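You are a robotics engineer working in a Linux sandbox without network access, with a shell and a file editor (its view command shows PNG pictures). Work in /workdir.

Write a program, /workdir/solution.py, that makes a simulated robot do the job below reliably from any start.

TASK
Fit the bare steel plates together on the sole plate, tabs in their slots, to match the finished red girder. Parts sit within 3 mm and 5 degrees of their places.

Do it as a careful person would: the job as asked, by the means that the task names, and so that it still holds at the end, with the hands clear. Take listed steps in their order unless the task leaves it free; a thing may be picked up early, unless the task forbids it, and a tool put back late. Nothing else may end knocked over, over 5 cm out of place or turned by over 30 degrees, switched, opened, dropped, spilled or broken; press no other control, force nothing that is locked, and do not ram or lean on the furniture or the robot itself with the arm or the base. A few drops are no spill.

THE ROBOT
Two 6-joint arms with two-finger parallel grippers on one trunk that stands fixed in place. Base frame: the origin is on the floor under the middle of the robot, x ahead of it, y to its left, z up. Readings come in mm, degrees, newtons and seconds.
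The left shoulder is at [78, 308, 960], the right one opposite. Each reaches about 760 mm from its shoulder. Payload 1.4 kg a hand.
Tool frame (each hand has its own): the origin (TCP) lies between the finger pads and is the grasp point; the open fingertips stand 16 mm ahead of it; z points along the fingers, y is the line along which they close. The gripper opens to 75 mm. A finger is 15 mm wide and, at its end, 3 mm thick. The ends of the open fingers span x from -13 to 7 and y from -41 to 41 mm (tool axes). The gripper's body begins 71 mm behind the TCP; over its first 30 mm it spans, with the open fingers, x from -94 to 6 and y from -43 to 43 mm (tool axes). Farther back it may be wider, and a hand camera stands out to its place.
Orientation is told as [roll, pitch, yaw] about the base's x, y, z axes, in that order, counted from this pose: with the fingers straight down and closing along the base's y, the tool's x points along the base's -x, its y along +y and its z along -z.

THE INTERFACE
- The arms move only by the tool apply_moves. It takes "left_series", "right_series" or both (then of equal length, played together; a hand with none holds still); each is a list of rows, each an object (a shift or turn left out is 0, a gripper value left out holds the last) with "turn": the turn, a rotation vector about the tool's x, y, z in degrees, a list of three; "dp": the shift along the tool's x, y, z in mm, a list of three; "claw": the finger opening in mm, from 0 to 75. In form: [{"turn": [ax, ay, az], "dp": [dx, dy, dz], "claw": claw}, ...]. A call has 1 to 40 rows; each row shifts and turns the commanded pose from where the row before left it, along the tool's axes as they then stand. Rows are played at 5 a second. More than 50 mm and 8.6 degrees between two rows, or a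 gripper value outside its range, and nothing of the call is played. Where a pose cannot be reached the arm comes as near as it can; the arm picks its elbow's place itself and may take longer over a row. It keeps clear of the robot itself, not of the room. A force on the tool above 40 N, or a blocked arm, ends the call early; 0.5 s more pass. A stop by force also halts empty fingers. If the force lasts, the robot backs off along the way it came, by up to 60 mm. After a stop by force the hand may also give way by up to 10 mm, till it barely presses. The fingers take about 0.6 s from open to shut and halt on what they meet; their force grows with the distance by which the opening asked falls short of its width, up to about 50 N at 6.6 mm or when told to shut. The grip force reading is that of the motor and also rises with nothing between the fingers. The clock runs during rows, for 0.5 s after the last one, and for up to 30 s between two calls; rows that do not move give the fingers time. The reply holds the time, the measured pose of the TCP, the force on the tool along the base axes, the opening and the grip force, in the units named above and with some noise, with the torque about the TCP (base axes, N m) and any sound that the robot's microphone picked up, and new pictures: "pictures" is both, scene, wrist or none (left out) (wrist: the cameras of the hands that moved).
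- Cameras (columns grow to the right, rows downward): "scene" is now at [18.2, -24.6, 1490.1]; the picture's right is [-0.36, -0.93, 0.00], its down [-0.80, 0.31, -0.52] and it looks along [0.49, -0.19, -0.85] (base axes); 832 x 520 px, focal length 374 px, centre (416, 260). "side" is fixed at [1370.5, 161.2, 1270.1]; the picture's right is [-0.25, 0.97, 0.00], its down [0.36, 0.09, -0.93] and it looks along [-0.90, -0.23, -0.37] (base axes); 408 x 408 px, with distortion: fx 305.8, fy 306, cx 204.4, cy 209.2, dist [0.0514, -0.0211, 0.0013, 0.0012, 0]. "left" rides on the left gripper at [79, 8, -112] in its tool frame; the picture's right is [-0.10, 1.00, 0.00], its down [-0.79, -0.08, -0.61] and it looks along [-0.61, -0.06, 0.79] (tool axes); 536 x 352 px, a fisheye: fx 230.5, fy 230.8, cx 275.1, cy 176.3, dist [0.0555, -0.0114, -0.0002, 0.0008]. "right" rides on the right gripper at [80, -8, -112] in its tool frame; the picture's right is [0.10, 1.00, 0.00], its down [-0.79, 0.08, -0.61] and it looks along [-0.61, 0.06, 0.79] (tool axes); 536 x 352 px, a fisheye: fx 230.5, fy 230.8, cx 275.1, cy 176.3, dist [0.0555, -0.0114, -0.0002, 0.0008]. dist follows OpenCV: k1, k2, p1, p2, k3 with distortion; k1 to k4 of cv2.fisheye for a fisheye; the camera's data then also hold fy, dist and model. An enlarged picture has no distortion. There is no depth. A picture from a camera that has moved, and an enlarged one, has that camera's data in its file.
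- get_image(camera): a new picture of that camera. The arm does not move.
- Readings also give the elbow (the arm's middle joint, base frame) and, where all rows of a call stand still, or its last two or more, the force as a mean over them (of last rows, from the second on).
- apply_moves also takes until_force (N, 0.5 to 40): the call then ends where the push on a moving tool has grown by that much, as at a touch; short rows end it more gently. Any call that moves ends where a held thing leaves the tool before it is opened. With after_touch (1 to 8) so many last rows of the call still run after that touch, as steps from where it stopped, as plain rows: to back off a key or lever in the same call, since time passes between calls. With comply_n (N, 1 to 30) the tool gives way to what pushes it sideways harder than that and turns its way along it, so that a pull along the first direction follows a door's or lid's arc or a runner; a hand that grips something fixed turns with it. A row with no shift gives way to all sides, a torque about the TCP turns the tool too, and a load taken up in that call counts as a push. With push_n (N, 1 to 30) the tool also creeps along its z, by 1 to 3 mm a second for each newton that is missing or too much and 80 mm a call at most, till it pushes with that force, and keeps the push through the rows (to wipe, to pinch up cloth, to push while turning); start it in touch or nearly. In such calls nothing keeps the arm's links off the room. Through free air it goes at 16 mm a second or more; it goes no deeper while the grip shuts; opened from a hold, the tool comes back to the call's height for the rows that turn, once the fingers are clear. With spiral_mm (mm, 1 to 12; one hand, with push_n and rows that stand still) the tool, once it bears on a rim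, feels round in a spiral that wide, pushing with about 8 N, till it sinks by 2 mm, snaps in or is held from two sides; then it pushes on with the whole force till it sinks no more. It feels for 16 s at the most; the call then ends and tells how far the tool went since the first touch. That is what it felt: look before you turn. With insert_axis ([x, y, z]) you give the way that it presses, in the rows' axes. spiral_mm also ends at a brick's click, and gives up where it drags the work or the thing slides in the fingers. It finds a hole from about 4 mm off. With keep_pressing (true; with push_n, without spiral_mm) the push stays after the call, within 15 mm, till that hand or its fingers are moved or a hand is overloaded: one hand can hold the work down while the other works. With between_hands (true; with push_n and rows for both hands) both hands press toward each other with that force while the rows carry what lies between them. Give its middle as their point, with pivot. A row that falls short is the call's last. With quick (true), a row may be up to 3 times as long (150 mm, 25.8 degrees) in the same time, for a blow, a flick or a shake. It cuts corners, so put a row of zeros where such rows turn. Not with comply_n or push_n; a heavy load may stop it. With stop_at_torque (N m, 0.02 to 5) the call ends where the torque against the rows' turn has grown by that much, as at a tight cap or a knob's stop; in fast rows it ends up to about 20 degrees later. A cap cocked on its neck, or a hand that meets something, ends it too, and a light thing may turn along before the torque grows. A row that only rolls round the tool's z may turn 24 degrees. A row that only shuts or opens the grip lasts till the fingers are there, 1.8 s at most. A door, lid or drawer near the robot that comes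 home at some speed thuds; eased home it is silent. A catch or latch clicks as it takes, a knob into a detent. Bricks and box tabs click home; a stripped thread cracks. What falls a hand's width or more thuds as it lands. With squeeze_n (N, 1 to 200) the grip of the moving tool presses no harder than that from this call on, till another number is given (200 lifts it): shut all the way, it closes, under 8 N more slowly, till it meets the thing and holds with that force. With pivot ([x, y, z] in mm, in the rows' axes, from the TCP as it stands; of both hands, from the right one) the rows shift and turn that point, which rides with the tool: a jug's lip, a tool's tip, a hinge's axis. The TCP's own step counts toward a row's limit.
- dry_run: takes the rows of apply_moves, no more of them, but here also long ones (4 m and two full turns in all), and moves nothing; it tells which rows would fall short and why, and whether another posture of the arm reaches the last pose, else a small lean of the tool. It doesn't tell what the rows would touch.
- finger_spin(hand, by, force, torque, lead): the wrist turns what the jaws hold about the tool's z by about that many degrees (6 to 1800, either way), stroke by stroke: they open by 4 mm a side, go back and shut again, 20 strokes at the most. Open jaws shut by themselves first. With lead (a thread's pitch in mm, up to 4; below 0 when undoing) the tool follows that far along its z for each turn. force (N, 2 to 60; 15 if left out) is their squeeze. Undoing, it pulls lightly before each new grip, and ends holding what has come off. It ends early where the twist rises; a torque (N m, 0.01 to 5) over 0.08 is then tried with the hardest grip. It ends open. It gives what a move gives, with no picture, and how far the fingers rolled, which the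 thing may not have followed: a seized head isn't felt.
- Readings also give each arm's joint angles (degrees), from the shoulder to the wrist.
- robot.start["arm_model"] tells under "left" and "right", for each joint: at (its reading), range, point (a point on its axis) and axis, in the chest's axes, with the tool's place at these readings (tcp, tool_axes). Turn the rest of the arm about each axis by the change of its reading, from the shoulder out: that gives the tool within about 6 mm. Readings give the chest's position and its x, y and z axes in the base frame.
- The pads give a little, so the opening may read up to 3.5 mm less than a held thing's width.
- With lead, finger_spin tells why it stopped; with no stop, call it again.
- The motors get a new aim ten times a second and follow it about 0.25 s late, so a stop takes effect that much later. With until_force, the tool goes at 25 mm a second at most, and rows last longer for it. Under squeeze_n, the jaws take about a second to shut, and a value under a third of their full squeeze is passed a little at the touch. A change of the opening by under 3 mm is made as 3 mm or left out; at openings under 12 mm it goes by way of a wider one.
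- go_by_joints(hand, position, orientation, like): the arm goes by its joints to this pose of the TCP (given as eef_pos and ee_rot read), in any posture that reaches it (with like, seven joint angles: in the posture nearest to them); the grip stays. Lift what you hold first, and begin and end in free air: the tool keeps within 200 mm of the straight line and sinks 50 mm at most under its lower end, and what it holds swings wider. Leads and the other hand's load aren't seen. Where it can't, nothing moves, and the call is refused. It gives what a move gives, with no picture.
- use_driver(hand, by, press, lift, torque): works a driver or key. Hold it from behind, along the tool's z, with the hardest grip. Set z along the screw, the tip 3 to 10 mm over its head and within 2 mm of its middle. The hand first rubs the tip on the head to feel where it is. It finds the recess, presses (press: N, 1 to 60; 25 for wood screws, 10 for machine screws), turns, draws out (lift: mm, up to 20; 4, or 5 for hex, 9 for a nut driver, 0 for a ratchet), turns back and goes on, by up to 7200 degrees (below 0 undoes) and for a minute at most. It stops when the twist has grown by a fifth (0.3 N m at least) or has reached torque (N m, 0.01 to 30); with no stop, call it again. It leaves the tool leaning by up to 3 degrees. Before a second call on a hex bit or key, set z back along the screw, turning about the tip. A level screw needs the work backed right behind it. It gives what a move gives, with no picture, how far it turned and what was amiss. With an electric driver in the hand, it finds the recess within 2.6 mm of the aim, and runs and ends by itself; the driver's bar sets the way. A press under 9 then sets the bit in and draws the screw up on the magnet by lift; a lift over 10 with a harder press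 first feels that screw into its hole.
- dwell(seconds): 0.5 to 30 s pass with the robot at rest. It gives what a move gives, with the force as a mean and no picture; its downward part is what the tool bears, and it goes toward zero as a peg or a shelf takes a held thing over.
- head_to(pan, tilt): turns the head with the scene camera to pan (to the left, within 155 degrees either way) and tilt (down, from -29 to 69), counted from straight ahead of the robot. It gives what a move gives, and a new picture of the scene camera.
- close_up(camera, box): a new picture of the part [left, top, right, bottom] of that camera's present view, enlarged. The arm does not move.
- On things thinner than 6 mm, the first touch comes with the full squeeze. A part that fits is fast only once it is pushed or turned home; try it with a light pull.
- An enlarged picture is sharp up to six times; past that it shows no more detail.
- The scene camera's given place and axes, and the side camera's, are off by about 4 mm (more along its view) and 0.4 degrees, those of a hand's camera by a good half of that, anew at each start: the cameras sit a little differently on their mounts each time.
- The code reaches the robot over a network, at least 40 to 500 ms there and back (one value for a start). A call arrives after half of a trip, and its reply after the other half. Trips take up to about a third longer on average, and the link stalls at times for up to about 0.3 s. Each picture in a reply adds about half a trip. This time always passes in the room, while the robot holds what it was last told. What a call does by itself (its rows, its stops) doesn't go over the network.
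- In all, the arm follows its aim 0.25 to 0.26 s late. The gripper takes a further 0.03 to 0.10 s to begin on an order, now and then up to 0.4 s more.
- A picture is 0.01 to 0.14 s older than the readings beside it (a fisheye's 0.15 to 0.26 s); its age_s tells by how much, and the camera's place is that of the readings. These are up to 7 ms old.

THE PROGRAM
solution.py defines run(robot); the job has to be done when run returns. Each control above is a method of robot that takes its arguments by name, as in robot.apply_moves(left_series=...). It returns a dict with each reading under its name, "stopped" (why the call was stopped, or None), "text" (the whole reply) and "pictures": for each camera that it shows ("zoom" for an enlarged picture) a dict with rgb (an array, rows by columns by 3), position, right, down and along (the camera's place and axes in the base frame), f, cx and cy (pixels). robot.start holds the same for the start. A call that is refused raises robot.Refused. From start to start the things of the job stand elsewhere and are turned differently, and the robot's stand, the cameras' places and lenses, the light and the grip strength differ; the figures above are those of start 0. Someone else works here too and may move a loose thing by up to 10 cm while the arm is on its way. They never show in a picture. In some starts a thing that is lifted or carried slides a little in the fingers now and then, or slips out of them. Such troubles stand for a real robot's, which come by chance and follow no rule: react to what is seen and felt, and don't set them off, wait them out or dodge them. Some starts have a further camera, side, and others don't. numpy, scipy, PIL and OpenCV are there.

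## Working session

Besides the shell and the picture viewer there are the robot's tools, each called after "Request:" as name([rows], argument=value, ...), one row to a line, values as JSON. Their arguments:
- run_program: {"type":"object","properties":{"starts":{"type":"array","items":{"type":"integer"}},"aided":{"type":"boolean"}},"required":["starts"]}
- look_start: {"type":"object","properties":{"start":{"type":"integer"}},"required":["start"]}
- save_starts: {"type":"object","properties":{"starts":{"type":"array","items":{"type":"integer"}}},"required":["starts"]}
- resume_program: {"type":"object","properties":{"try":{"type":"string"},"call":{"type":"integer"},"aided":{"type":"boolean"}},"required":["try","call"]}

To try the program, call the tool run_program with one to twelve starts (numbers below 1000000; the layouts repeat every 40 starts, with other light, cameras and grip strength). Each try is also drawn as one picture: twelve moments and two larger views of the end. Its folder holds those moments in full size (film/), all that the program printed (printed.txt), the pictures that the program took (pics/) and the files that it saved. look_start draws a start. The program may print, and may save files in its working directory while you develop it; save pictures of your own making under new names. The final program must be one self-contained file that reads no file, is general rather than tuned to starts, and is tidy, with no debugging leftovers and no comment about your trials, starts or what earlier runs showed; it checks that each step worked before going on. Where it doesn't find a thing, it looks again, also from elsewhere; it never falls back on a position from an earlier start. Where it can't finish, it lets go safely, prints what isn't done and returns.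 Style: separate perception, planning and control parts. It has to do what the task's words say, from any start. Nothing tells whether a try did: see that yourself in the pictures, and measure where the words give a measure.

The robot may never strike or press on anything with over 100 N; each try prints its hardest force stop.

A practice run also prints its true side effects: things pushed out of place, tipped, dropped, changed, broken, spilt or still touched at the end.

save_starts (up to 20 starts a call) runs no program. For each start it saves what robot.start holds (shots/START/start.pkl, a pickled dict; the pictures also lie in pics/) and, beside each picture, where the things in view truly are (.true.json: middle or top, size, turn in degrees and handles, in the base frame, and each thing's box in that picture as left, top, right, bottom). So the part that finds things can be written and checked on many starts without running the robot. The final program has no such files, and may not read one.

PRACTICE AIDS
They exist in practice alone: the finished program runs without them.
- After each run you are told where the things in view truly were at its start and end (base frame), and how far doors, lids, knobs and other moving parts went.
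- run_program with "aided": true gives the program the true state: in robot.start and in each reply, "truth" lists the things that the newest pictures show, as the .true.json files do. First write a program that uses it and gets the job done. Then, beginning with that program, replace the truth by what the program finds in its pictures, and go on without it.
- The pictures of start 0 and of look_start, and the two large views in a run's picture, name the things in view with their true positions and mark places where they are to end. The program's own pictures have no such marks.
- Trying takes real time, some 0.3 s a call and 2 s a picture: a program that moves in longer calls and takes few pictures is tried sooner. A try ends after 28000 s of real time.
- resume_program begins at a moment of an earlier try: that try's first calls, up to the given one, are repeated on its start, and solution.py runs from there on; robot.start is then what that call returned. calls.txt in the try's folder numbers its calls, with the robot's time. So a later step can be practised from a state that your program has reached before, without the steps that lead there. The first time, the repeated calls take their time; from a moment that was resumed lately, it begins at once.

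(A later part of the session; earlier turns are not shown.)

Request:
run_program(starts=[121,48])

```text
start 121: the program ran to its end; ended at 502 s after 261 calls; force stops 0; side effects: none; picture: runs/024_start121/film.png
truly, at the start (base frame, mm): sole plate middle [406.0, 31.0, 745.0], turned 90.0 degrees; slotted web middle [500.0, -240.0, 787.0], turned -90.0 degrees; stiffener middle [400.0, 400.0, 780.0], turned 0.0 degrees; stiffener middle [400.0, 350.0, 780.0], turned 0.0 degrees; stiffener middle [400.0, 250.0, 780.0], turned 0.0 degrees; girder end plate middle [400.0, 450.0, 793.0], turned 0.0 degrees; girder end plate middle [400.0, 300.0, 793.0], turned 0.0 degrees; flange plate middle [285.0, 70.0, 765.0], turned -90.0 degrees; purlin cleat middle [350.0, -215.0, 777.0], turned 0.0 degrees; purlin cleat middle [350.0, -265.0, 777.0], turned 0.0 degrees; slotted gusset middle [350.0, -165.0, 771.0], turned 0.0 degrees; slotted gusset middle [350.0, -315.0, 771.0], turned 0.0 degrees
truly, at the end (base frame, mm): sole plate middle [406.0, 31.0, 745.0], turned 90.0 degrees; slotted web middle [500.0, -240.0, 787.0], turned -90.0 degrees; stiffener middle [400.0, 400.0, 780.0], turned 0.0 degrees; stiffener middle [400.0, 350.0, 780.0], turned 0.0 degrees; stiffener middle [400.0, 250.0, 780.0], turned 1.0 degrees; girder end plate middle [400.0, 450.0, 793.0], turned 0.0 degrees; girder end plate middle [539.0, 232.0, 743.0], turned 24.0 degrees; flange plate middle [285.0, 70.0, 765.0], turned -90.0 degrees; purlin cleat middle [350.0, -215.0, 777.0], turned 0.0 degrees; purlin cleat middle [350.0, -265.0, 777.0], turned 0.0 degrees; slotted gusset middle [350.0, -165.0, 771.0], turned 0.0 degrees; slotted gusset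 middle [350.0, -315.0, 771.0], turned 0.0 degrees
diag45 Trouble the fingers do not get around the end plate
diag32 Trouble the left arm fell short of a pose
diag20 Trouble the fingers do not get around the end plate
diag8 Trouble the fingers do not get around the end plate
Not properly fitted: web, stiffener, stiffener, stiffener, flange plate, end plate, end plate, cleat, gusset, cleat, gusset.

start 48: the program ran to its end; ended at 497 s after 265 calls; force stops 1, the hardest at 40 N; side effects: none; picture: runs/024_start48/film.png
truly, at the start (base frame, mm): sole plate middle [594.0, 123.0, 745.0], turned -92.0 degrees; slotted web middle [550.0, -240.0, 787.0], turned -90.0 degrees; stiffener middle [450.0, 400.0, 780.0], turned 0.0 degrees; stiffener middle [450.0, 350.0, 780.0], turned 0.0 degrees; stiffener middle [450.0, 250.0, 780.0], turned 0.0 degrees; girder end plate middle [450.0, 450.0, 793.0], turned 0.0 degrees; girder end plate middle [450.0, 300.0, 793.0], turned 0.0 degrees; flange plate middle [335.0, 70.0, 765.0], turned -90.0 degrees; purlin cleat middle [400.0, -215.0, 777.0], turned 0.0 degrees; purlin cleat middle [400.0, -265.0, 777.0], turned 0.0 degrees; slotted gusset middle [400.0, -165.0, 771.0], turned 0.0 degrees; slotted gusset middle [400.0, -315.0, 771.0], turned 0.0 degrees
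truly, at the end (base frame, mm): sole plate middle [594.0, 123.0, 745.0], turned -92.0 degrees; slotted web middle [550.0, -240.0, 787.0], turned -90.0 degrees; stiffener middle [450.0, 400.0, 780.0], turned 0.0 degrees; stiffener middle [450.0, 350.0, 780.0], turned 0.0 degrees; stiffener middle [450.0, 252.0, 780.0], turned 0.0 degrees; girder end plate middle [450.0, 450.0, 793.0], turned 0.0 degrees; girder end plate middle [478.0, 152.0, 743.0], turned -6.0 degrees; flange plate middle [335.0, 70.0, 765.0], turned -90.0 degrees; purlin cleat middle [400.0, -215.0, 777.0], turned 0.0 degrees; purlin cleat middle [400.0, -265.0, 777.0], turned 0.0 degrees; slotted gusset middle [400.0, -165.0, 771.0], turned 0.0 degrees; slotted gusset middle [400.0, -315.0, 771.0], turned 0.0 degrees
diag45 Trouble stopped in row 1 (left hand): the force on the tool passed its limit at 40 N (the readings are from after the stop); the commanded pose is now the measured one
diag32 Trouble the fingers do not get around the end plate
diag20 Trouble the fingers do not get around the end plate
diag8 width 63.9 63.9 slid [-0.4  0.1  0.1 -0.3  0.3 -0.7]
Not properly fitted: web, stiffener, stiffener, stiffener, flange plate, end plate, end plate, cleat, gusset, cleat, gusset.
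```

```bash
cd /workdir; wc -l src/*; cat dev/mk.sh; grep -h PINCH runs/024_start*/out.txt | cut -c1-220
```

```text
   112 src/00_head.py
   215 src/10_shapes.py
   274 src/20_vision.py
    30 src/25_scene.py
   141 src/28_hunt.py
   240 src/30_survey.py
    97 src/35_hand_eye.py
   128 src/40_kin.py
   431 src/50_plan.py
   179 src/55_site.py
   147 src/60_arm.py
   445 src/70_work.py
   176 src/80_job.py
  2615 total
#!/bin/bash
cd /workdir
if [ "$1" = final ]; then cat src/[0-8]*.py | grep -v '^ *DBG(' > solution.py; else cat src/[0-8]*.py dev/dbg.py $1 > solution.py; fi
python3 -m py_compile solution.py && wc -l solution.py; rm -rf __pycache__
PINCH 0.0
PINCH 0.0
PINCH 0.0
PINCH 0.0
PINCH 0.0
PINCH 0.0
PINCH 0.0
PINCH 0.0
PINCH 0.0
PINCH 0.0
PINCH 63.9
```

```bash
cd /workdir; cat src/70_work.py
```

```text
# ---------------------------------------------------------------------------
# Control: one arm at work
# ---------------------------------------------------------------------------

FINGERTIP = np.array([0.0, 0.0, 14.0])


class Worker:
    """Moves an arm about the scene by what its camera sees, and takes hold of things."""

    def __init__(self, arm, scene):
        self.arm, self.scene = arm, scene
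        self.at_home = True
        self.mate = self.grasp = self.source = self.home_view = None

    def go(self, goal):
        arm, other = self.arm, self.mate.arm
        self.at_home, self.home_view = False, None
        obstacles = self.scene.bodies(arm.load) + [Node(hand_shape(round(other.opening)), other.hand.local)]
        arm.follow(plan_route(arm.calibration, arm.calibration.tool(arm.aim), goal, hand_spheres(arm.opening, arm.load),
                              obstacles, self.scene.bench_height))

    def go_home(self):
        if not self.at_home:
            self.go(self.arm.calibration.tool(self.arm.kinematics.joints(self.arm.home)))
            self.at_home = True

    def view(self, box=None):
        view = self.arm.view(box)
        mask_fingers(view, self.arm.opening)
        if not self.mate.at_home:
            mask_other_hand(view, self.mate.arm.hand.local, self.mate.arm.opening)
        return view

    def look(self, support, insist=True):
        """Finds the hand's true pose from a picture, above all against a support and what stands on it."""
        arm, view = self.arm, self.view()
        self.check_grip()
        arm.hand.local, doubt = arm.calibration.predict(arm.joints)
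        if locate_hand(view, self.scene.bodies(), 2 * doubt, support):
            arm.calibration.learn(arm.hand.local)
        elif insist:
            name = support.shape.name if support else "bench"
            raise Trouble(f"the {arm.side} hand's camera does not show the {name} where it was")
        return view

    def calibrate(self):
        """Finds the camera's place on the hand, and the joints' offsets with the arm bent and stretched."""
        arm = self.arm
        shoulder, sole = arm.kinematics.base, self.scene.sole.local[:3, 3]
        way = unit((sole - shoulder) * (1, 1, 0))
        for distance, height, tilt in ((340, 175, 15), (540, 150, 30)):
            point = np.r_[(shoulder + distance * way)[:2], sole[2] + height]
            self.go(above(arm.calibration, fingertips_at(point, np.degrees(np.arctan2(way[1], way[0])), tilt), 10))
            if tilt < 20:
                given = arm.camera.local
                if calibrate_mount(arm.view(FINGER_BOX), arm.opening) < 0.5:
                    arm.camera.local = given
            self.look(None)
        self.go_home()

    def watch(self, points, support=None):
        """An enlarged picture of the points from the home pose, located by the support; a list of one or none."""
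        hand, bodies = self.arm.hand, self.scene.bodies()
        if self.home_view is None:
            self.home_view = self.view()
            locate_hand(self.home_view, bodies, (4, 4, 4, 2, 2, 2))
        box = self.home_view.box_around(points)
        if box is None:
            return []
        view, landmarks, mount = self.view(box), self.scene.landmarks(support), self.arm.camera.local
        before = hand.local
        search([view], landmarks, bodies, hand, mount @ poses(lattice((0, 0, 0, 1, 1, 0), 0.08)) @ inverse(mount))
        fit = Fit([view], landmarks, bodies, {hand: (3, 3, 3, 0.5, 0.5, 0.5)}, (6, 4, 2))
        DBG(view.n,'  watch',box,offset(before,hand.local),'%.2f'%fit.support(),int(fit.count()))
        if fit.support() > GOOD_SUPPORT and fit.count() > 60:
            return [view]
        hand.local = before
        return []

    def settle(self, goal, support, tolerance, tries=4):
        """Corrects the tool's place until the camera finds it near enough to the pose that goal gives."""
        for attempt in range(tries):
            self.look(support)
            self.arm.accept_position()
            miss = (goal() - self.arm.hand.local)[:3, 3]
            if np.linalg.norm(miss * (1, 1, 0.5)) < tolerance or attempt == tries - 1:
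                return
            self.arm.move(goal())

    def fits(self, grasp):
        return abs(self.arm.opening - grasp.width) < 3

    def check_grip(self):
        if self.grasp and not self.fits(self.grasp):
            raise Trouble(f"the {self.arm.side} hand has no hold of the plate")

    def take_hold(self, body, grasp):
        """Lowers the open fingers around a body and shuts them."""
        arm, scene = self.arm, self.scene
        support = body if body is scene.sole else body.parent
        tool, hover = Node(local=grasp.tool, parent=body), Node(local=grasp.hover(8), parent=body)
        arm.grip(grasp.opening)
        self.go(above(arm.calibration, hover.world, max(47 - grasp.depth, 14 if support else 25)))
        view = self.look(support)
        if body is not support:
            if support:
                seen = Fit([view], [body], scene.bodies(), {body: (2, 1, 0.1, 0.5, 0.1, 1)}).support()
            else:
                seen = refit([view, *self.mate.watch(body.corners(70))], body, scene.bodies(), 15, 8)
            DBG('   seen',seen)
            if seen is not None and seen < 0.3:
                raise Trouble(f"the {body.shape.name} is not where it was")
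        tight = grasp.opening - grasp.width < 8
        arm.accept_position()
        for _ in range(4):
            arm.move(hover.world)
            self.settle(lambda: hover.world, support, max(1.3, (grasp.opening - grasp.width) / 6))
            arm.move(tool.world, speed=20 if tight else 30)
            self.look(support)
            self.close_in(tool.world, UP if tight else 1)
            if (inverse(body.world) @ arm.hand.local - grasp.tool)[:3, 3] @ grasp.way < min(grasp.depth - 3, 5):
                arm.grip(0)
                if self.fits(grasp):
                    self.grasp = grasp
                    return self.look(support)
                arm.grip(grasp.opening)
        grasp.cost += 3
        raise Trouble(f"the fingers do not get around the {body.shape.name}")

    def close_in(self, goal, axes):
        """Makes up, along the base's axes with these weights, for what the joints' friction held the tool back."""
        arm = self.arm
        for _ in range(2):
            miss = (goal - arm.hand.local)[:3, 3] * axes
            if np.linalg.norm(miss) > 1.5:
                arm.accept_position()
                arm.move(pose(miss) @ arm.hand.local)

    def grab(self, plate, grasp):
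        """Takes hold of a plate and notes how it sits in the fingers."""
        arm = self.arm
        view = self.take_hold(plate, grasp)
        Fit([view], [plate], self.scene.bodies(), {plate: (1, 1, 0.1, 2, 0.1, 1)})
        self.source = Node(local=plate.local, parent=plate.parent)
        plate.hang_on(arm.hand)
        if self.source.parent is None:
            plate.local = poses(twist(plate.local @ grasp.tool)[None] * (1, 0, 1, 0.5, 1, 0))[0] @ inverse(grasp.tool)
        DBG('   grasp dev',offset(inverse(grasp.tool),plate.local))
        arm.load = plate
        arm.accept_position()

    def measure_load(self, views, margin=0.03):
        """Finds how the plate sits in the fingers, from an enlarged picture of the hand's camera and these views."""
        plate = self.arm.load
        if locate_load([views[0], self.view(LOAD_BOX), *views[1:]], plate, self.scene.bodies(), margin) < 0.3:
            raise Trouble(f"the {plate.shape.name} is not clearly seen in the fingers")

    def open_up(self, grasp):
        self.arm.relax()
        self.grasp = None
        self.arm.grip(grasp.opening)

    def let_go(self):
        """Opens the fingers without disturbing what they hold, and lifts them clear."""
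        grasp = self.grasp
        self.open_up(grasp)
        self.rise(max(38, grasp.depth + 12))

    def back_out(self, grasp):
        """Opens the fingers and draws them off a plate that the other hand holds."""
        self.open_up(grasp)
        self.arm.move(self.arm.hand.local @ inverse(grasp.tool) @ grasp.hover(40), speed=40)
        self.go_home()

    def hold_out(self, place, grasp):
        """Carries the plate to a place in the air; gives whether it still sits in the fingers as the grasp says."""
        plate = self.arm.load
        self.go(place @ grasp.tool)
        self.measure_load([self.look(None, insist=False), *self.mate.watch(plate.corners(30))])
        return travel(place, plate.world) < 25

    def take_over(self, grasp):
        """Takes the plate that the other hand holds out."""
        arm, giver, plate = self.arm, self.mate, self.mate.arm.load
        arm.grip(grasp.opening)
        self.go(plate.world @ grasp.hover(30))
        try:
            for goal in (grasp.hover(8), grasp.tool):
                self.look(None, insist=False)
                arm.accept_position()
                arm.move(plate.world @ goal, speed=30)
            self.close_in(plate.world @ grasp.tool, 1)
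            arm.grip(0)
            if not self.fits(grasp):
                grasp.cost += 3
                raise Trouble(f"the {arm.side} hand does not get the {plate.shape.name} from the other one")
        except Trouble:
            self.back_out(grasp)
            raise
        plate.hang_on(arm.hand)
        DBG('   grasp dev',offset(inverse(grasp.tool),plate.local))
        plate.local = poses(twist(plate.local @ grasp.tool)[None] * (1, 0, 1, 0, 1, 0))[0] @ inverse(grasp.tool)
        self.grasp, self.source, arm.load = grasp, Node(local=plate.world), plate
        giver.back_out(giver.grasp)
        self.rise(10)
        self.measure_load([self.look(None, insist=False)])

    def rise(self, height):
        arm, tool = self.arm, self.arm.hand.local
        arm.move(raised(tool, 15), above(arm.calibration, tool, height - 10, slack=2),
                 above(arm.calibration, tool, height), speed=30)

    def set_down(self, place):
        """Stands the plate in the hand on the bench without looking, when it cannot be used."""
        plate = self.arm.load
        tool = place @ inverse(plate.local)
        self.go(above(self.arm.calibration, tool, 30))
        self.arm.move(raised(tool, -5), speed=25)
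        plate.parent, plate.local = None, place
        self.let_go()

    def pull(self, stroke):
        """Slides the sole plate by a stroke, steering by where the hand has got to."""
        arm, sole = self.arm, self.scene.sole
        goal = apply(stroke.path[-1], stroke.point)
        self.take_hold(sole, stroke.grasp)
        arm.accept_position()
        tool = inverse(sole.local) @ arm.hand.local
        remaining, stalls = np.inf, 0
        while stalls < 3:
            way = goal - apply(sole.local, stroke.point)
            stalls += np.linalg.norm(way) > remaining - 1
            remaining = np.linalg.norm(way)
            DBG('   pull',twist(sole.local),way)
            if remaining < 1.5:
                break
            site, rows, length = sole.local, [], min(remaining + stalls, 35)
            for _ in range(count := int(length / 6) + 1):
                shift, turn, force = slide(stroke.point, unit(way) @ site[:3, :3], stroke.relief)
                site = site @ pose(shift * length / count, turn * length / count)
                rows += arm.rows_toward(site @ tool, 70, site[:3, :3] @ force, FINGERTIP)
            with contextlib.suppress(Trouble):  # a soft wrist that lags far behind counts as blocked
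                arm.play(rows + rest(1))
            self.check_grip()
            site = arm.hand.local @ inverse(tool)
            sole.local = level_pose(*apply(site, stroke.point)[:2], sole.local[2, 3], yaw_of(site)) @ pose(np.negative(stroke.point))
        self.let_go()

    def withdraw(self):
        """Gets the hand clear after a trouble, with the plate if it still holds one."""
        arm = self.arm
        if arm.load and not self.fits(self.grasp):
            self.scene.lost_at[arm.load] = arm.load.world
            arm.load.parent, arm.load.local = self.source.parent, self.source.local
            arm.relax()
        if self.at_home:
            return
        if not arm.load:
            self.grasp = None
            arm.relax()
            if arm.is_shut:
                arm.grip(min(max(arm.opening + 5, 13), 75))
        self.rise(LAP_TOP.get(arm.load.shape, 25) + 20 if arm.load else 35)
        self.go_home()


# ---------------------------------------------------------------------------
# Control: setting a plate into its slots
# ---------------------------------------------------------------------------

MOUTHS = {WEB: [9], STIFFENER: [31.3], FLANGE: [5.4], END_PLATE: [9], CLEAT: [5.4], GUSSET: [31, 19.1]}
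LAP_TOP = {STIFFENER: 64, GUSSET: 52}
TOUCH = 2.0  # newtons


class Insertion:
    """Brings the plate in a worker's hand to a target, while the other hand's camera watches from the side.

    Heights count from the target: at top the plate gets level with the one that it crosses,
    and at each of the mouths a slot or notch begins to guide it.
    """

    def __init__(self, worker, target):
        self.worker, self.place, self.target = worker, target.local, copy.copy(target)
        self.arm, self.scene, self.plate, self.support = worker.arm, worker.scene, worker.arm.load, target.parent
        shape = self.plate.shape
        self.on_sole = self.support is self.scene.sole
        self.in_rack = self.support is not None and self.support.shape in STOCK
        self.crosses = self.on_sole and shape in LAP_TOP
        self.mouths = MOUTHS[shape] if self.on_sole else [RAIL_HEIGHT * self.in_rack]
        self.top = LAP_TOP[shape] if self.crosses else self.mouths[0]
        self.outward = np.sign(self.place[:3, 3] @ self.place[:3, 1]) * (self.on_sole and shape is END_PLATE)
        self.aim, self.view = np.zeros(2), None

    def tool_for(self, x=0.0, y=0.0, z=0.0, turn=ZERO):
        return self.target.world @ pose((x, y, z), turn) @ inverse(self.plate.local)

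    def miss(self):
        """Looks how the plate lies to the target, which in a rack may follow it a little along the slot."""
        self.view = self.worker.look(self.support)
        if self.in_rack:
            along = offset(self.support.world @ self.place, self.plate.world)[0]
            self.target.local = self.place @ pose((np.clip(along, -10, 10), 0, 0))
        DBG('   miss',offset(self.target.world, self.plate.world))
        return offset(self.target.world, self.plate.world)

    def rows(self, goal, press, push=ZERO):
        """Rows to a goal while the plate's foot presses down and pushes along the target's axes."""
        force = self.target.world[:3, :3] @ push - UP * press
        return self.arm.rows_toward(goal, 25, force, self.plate.local[:3, 3])

    def side_views(self):
        around = np.vstack([self.plate.corners(18), self.target.world[:3, 3] + lattice((55, 55, 0), 55) - UP * 25])
        return self.worker.mate.watch(around, self.support)

    def measure_load(self, margin=0.03):
        self.worker.measure_load([self.view, *self.side_views()], margin)
        if self.arm.calibration.slack(np.array([self.tool_for(), self.tool_for(z=self.mouths[-1] + 3)])).min() < -1:
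            raise Trouble(f"the {self.plate.shape.name} cannot reach its place as it is held")

    def waypoint(self, height, aside=0.0):
        """The tool's pose for a height; a plate that crosses another is turned as far as the arm needs and may."""
        freedom = np.interp(height - 6, (self.mouths[-1], self.top), (0, 1)) if self.crosses else 0
        turns = freedom * lattice((8, 18, 0), (2, 3, 1))
        tools = np.array([self.tool_for(y=aside, z=height + abs(turn[1]) / 3, turn=turn) for turn in turns])
        return tools[np.argmax(np.minimum(self.arm.calibration.slack(tools), 8) - np.abs(turns) @ (0.3, 0.1, 0))]

    def run(self):
        self.worker.go(above(self.arm.calibration, self.waypoint(self.top + 6, self.outward * 28), 22))
        self.miss()
        self.measure_load()
        self.arm.accept_position()
        for attempt in range(5):
            if self.line_up(attempt > 0) and all(self.enter(mouth) for mouth in self.mouths) and self.seat():
                return self.release()
            self.arm.move(raised(self.arm.hand.local, 4), speed=25)
        raise Trouble(f"the {self.plate.shape.name} does not go into its slots")

    def take_out(self):
        """Lifts the plate out of the target, and puts it back if it has slid far in the fingers by then."""
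        arm, grasp = self.arm, self.worker.grasp
        arm.move(arm.hand.local, raised(arm.hand.local, RACK_LIFT), speed=25)
        self.worker.measure_load([self.worker.look(self.support), *self.side_views()])
        slid = np.linalg.norm(apply(self.plate.local @ grasp.tool, FINGERTIP) - FINGERTIP)
        if self.support and slid > max(grasp.depth - 14, 11):
            self.run()
            raise Trouble(f"the {self.plate.shape.name} slid in the fingers")

    def adjust(self):
        """Sets a plate true that is in its slots already."""
        self.miss()
        self.measure_load()
        self.arm.accept_position()
        self.seat()
        self.release()

    def line_up(self, measure_again):
        """Lines the plate up over the target."""
        def hover():
            return self.waypoint(self.top + 6, self.outward * 5)

        self.arm.move(hover(), speed=30)
        if measure_again:
            self.miss()
            self.measure_load()
        self.worker.settle(hover, self.support, 1.7 if self.top else 4)
        return self.top < self.mouths[0] + 25 or self.sink(self.top - 10)

    def sink(self, height):
        """Lowers a crossing plate to a height and corrects its place there; gives whether it got there."""
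        self.arm.move(self.waypoint(height), speed=25)
        miss = self.miss()
        if (self.arm.hand.local - self.waypoint(height))[2, 3] > 6:
            return False
        if np.abs(miss[:2]).max() > 1.5:
            self.arm.accept_position()
            self.arm.move(self.waypoint(height), speed=25)
        return True

    def enter(self, mouth):
        """Lowers the plate into a mouth, and nudges it if it lands beside it; after a failure it aims off by that."""
        if self.crosses and not self.sink(mouth + 6):
            return False
        entered = self.tool_for(*self.aim, mouth - (7 if self.crosses else 2.5))
        rows = self.rows(self.tool_for(*self.aim, mouth + 4), 0) + self.rows(entered, 0) + rest(1)
        self.arm.play(rows + self.rows(entered, TOUCH if mouth and not self.crosses else 0.5) + rest(1))
        if not mouth:
            return True
        landing = miss = self.miss()
        for push in (0.9, 1.2, 1.5, 1.8, None):
            if abs(miss[0]) > (7 if self.crosses else 4) or abs(miss[1]) > 5:
                break
            if miss[2] < mouth - 2.5:
                return True
            if push:
                self.nudge(mouth, miss, push)
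                miss = self.miss()
        self.aim = np.clip(self.aim - 0.7 * landing[:2], -3, 3)
        return False

    def nudge(self, mouth, miss, newtons):
        """Pushes the plate toward its slots and wiggles it, pressing lightly."""
        push = -newtons * unit(miss[:3] * (0.5, 1, 0)) * (1.5, 1, 0)
        rows = self.rows(self.tool_for(*self.aim, mouth - 1), TOUCH, push / 2)
        for share, press, yaw in ((1, 1, 0), (1, 1, 1), (1, 1, -1), (0, 2, 0.7), (0, 2, 0)):
            goal = self.tool_for(*self.aim, mouth - 1, (0, 0, yaw - miss[5] / 2))
            rows += self.rows(goal, press * TOUCH, share * push)
        self.arm.play(rows + rest(1))

    def seat(self):
        """Presses the plate home, rocking it if it binds, and checks from both sides that it is there."""
        def is_home(presses):
            miss, leeway = offset(self.target.world, self.plate.world), presses * (0.6 if self.crosses else 0.3)
            gap = miss[2] + abs(np.radians(miss[4])) * self.plate.shape.high[0] / 2
            return np.abs(miss[:2]).max() < 2.5 + leeway and gap < 1.6 + leeway

        if not self.top:
            return self.miss()[2] < 2
        rows = self.rows(self.tool_for(), 0.5) if self.crosses else []
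        for attempt in range(4):
            rock = np.array([(1, 0, 1), (-1, 1, -1), (0, -1, 0)]) * (1 + attempt / 2) if attempt else []
            for turn in (*rock, ZERO):
                rows += self.rows(self.tool_for(turn=turn), TOUCH + attempt)
            self.arm.play(rows + rest(1))
            if np.abs(self.miss()[:2]).max() > 5:
                return False
            if is_home(attempt):
                self.measure_load(margin=0.12)
                if is_home(attempt):
                    return True
            rows = []
        return False

    def release(self):
        """Lets go of the plate, and checks that it stays at the target."""
        plate, place = self.plate, self.target.local
        plate.parent, plate.local = self.support, place
        self.worker.let_go()
        views = [self.worker.look(self.support), *self.side_views()]
        support = refit(views, plate, self.scene.bodies(), 4, 10)
        DBG('RESULT',plate.shape.name,offset(place,plate.local))
        if (support is not None and support < GOOD_SUPPORT) or (self.on_sole and not is_seated(plate, place)):
            raise Trouble(f"the {plate.shape.name} did not stay in its place")
```

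```bash
cd /workdir; cat src/80_job.py
```

```text
# ---------------------------------------------------------------------------
# The job
# ---------------------------------------------------------------------------

ATTEMPTS = 5
INSPECTIONS = (4, len(PLACES))  # with so many plates in: before the flange covers them, and at the end


class Job:
    """Surveys the bench, brings the sole plate within reach and fits the plates in order."""

    def __init__(self, robot):
        self.arms = {side: Arm(robot, side) for side in ("left", "right")}
        self.surveyor = Surveyor(robot)
        self.scene = self.planner = self.sites = None
        self.workers = {}

    def prepare(self):
        for arm in self.arms.values():
            arm.go_home_by_joints()
        self.scene = self.surveyor.survey()
        self.workers = {side: Worker(arm, self.scene) for side, arm in self.arms.items()}
        for worker, mate in itertools.permutations(self.workers.values()):
            worker.mate = mate
        self.planner = TransferPlanner(self.scene, {side: arm.calibration for side, arm in self.arms.items()})
        for worker in self.workers.values():
            self.persist(worker.calibrate)

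    def persist(self, step, *arguments):
        """Does a step; after a trouble it clears the hands, looks at the bench anew and tries again."""
        for attempt in range(ATTEMPTS):
            try:
                if attempt:
                    self.take_stock()
                return step(*arguments)
            except Trouble as trouble:
                print(f"Trouble: {trouble}.")
        raise Trouble("a step failed too often")

    def plate_at(self, index):
        shape, place = PLACES[index]
        plates = self.scene.landmarks(self.scene.sole) if self.scene else []
        return next((plate for plate in plates if plate.shape is shape and is_seated(plate, place)), None)

    def is_done(self, index):
        plate = self.plate_at(index)
        return plate is not None and is_true(plate, PLACES[index][1])

    def side_views(self, points, support=None):
        return [view for worker in self.workers.values() for view in worker.watch(points, support)]

    def find_again(self, plates):
        for body in self.surveyor.update(self.scene, plates, self.side_views):
            raise Trouble(f"the {body.shape.name} is not to be found")

    def inspect(self, loose_plates=()):
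        """Measures how the plates sit on the sole plate, with the head's camera and both hands' from their homes."""
        scene, sole = self.scene, self.scene.sole
        for worker in self.workers.values():
            worker.go_home()
        self.find_again(loose_plates)
        fitted, lost = scene.landmarks(sole)[1:], []
        views = [self.surveyor.sole_view, *self.side_views(sole.corners(10, 120), sole)] if fitted else []
        for plate in fitted:
            support = refit(views, plate, scene.bodies(), 12, 10)
            DBG('   sits',plate.shape.name,twist(plate.local)[:3],'%.1f %.1f'%(tilt_of(plate.local),yaw_of(plate.local)))
            if support is not None and support < 0.25:
                lost.append(plate)
        if lost:
            self.find_again(lost)

    def take_stock(self):
        for worker in self.workers.values():
            worker.withdraw()
        busy = [arm.load for arm in self.arms.values()] + self.scene.landmarks(self.scene.sole)
        self.inspect([plate for plate in self.scene.plates if plate not in busy])

    def employ(self, side):
        """The worker of this side, once the other one has gone home."""
        self.workers[side].mate.go_home()
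        return self.workers[side]

    def bring_sole_within_reach(self):
        self.sites = self.sites or SitePlanner(self.planner)
        for _ in range(8):
            stroke = self.sites.next_stroke()
            if stroke is None:
                break
            DBG('===== stroke',stroke.side,stroke.point,stroke.relief,desc(stroke.grasp.tool),twist(stroke.path[-1]))
            worker = self.employ(stroke.side)
            worker.pull(stroke)
            worker.go_home()
            self.find_again([])
        self.scene.sole.local = self.sites.better_way_round()

    def fill(self, index):
        """Carries a plate to the place with this index, by way of the bench if it needs another grasp."""
        shape, place = PLACES[index]
        for _ in range(7):
            fitted = [self.plate_at(other) for other in range(len(PLACES))]
            if fitted[index]:
                return
            holder = next((worker for worker in self.workers.values() if worker.arm.load), None)
            if holder is None:
                plates = [plate for plate in self.scene.plates if plate.shape is shape and plate not in fitted]
                places = [later for (like, later), plate in zip(PLACES, fitted) if like is shape and not plate]
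                transfer = self.planner.next_transfer(plates, places)
            elif holder.arm.load.shape is shape:
                transfer = self.planner.onward_transfer(holder.arm.load, holder.arm.side, holder.grasp, place)
            else:
                transfer = Transfer(holder.arm.load, holder.arm.side, holder.grasp, holder.source)
            DBG('=====',shape.name,transfer.side,desc(transfer.grasp.tool),transfer.grasp.width,'sole' if transfer.target.parent else ('hand' if transfer.regrasp else 'bench'))
            worker = self.employ(transfer.side)
            if holder is None:
                worker.grab(transfer.plate, transfer.grasp)
                Insertion(worker, worker.source).take_out()
            if transfer.regrasp is None:
                Insertion(worker, transfer.target).run()
            elif worker.hold_out(transfer.target.world, transfer.grasp):
                worker.mate.take_over(transfer.regrasp)
        raise Trouble(f"the {shape.name} did not get to its place")

    def straighten(self, index):
        """Sets the plate in a place true; gives whether a hand could get at it."""
        transfer = self.planner.adjustment(self.plate_at(index), PLACES[index][1])
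        if transfer:
            DBG('===== straighten',transfer.plate.shape.name,transfer.side,desc(transfer.grasp.tool),'sole')
            worker = self.employ(transfer.side)
            worker.grab(transfer.plate, transfer.grasp)
            Insertion(worker, transfer.target).adjust()
        return transfer is not None

    def complete(self, count):
        """Sees to it that the first so many places are filled and their plates sit true."""
        for _ in range(3):
            for index in range(count):
                self.fill(index)
            if count not in INSPECTIONS and self.is_done(count - 1):
                return
            self.inspect()
            faults = [index for index in range(count) if not self.is_done(index)]
            if not [index for index in faults if not self.plate_at(index) or self.straighten(index)]:
                return

    def build(self):
        self.prepare()
        self.persist(self.bring_sole_within_reach)
        for count in range(1, len(PLACES) + 1):
            self.persist(self.complete, count)

    def leave(self):
        """Puts back what the hands still hold, or else on the bench, and takes them clear of the work."""
        for worker in self.workers.values():
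            arm = worker.arm
            for attempt in range(4):
                try:
                    worker.withdraw()
                    if arm.load and worker.grasp in rescue_grasps(arm.load.shape):
                        worker.set_down(worker.source.world)
                    elif arm.load and worker.source.parent and attempt == 0:
                        Insertion(worker, worker.source).run()
                    elif arm.load:
                        worker.set_down(self.planner.parking_spot(arm.load, arm.side, worker.grasp))
                except (Trouble, arm.robot.Refused) as trouble:
                    print(f"Trouble: {trouble}.")


def run(robot):
    job = Job(robot)
    try:
        job.build()
    except (Trouble, robot.Refused) as trouble:
        print(f"Stopping: {trouble}.")
    job.leave()
    missing = [shape.name for index, (shape, _) in enumerate(PLACES) if not job.is_done(index)]
    print("Not properly fitted: " + ", ".join(missing) + "." if missing else "The girder is complete.")
```

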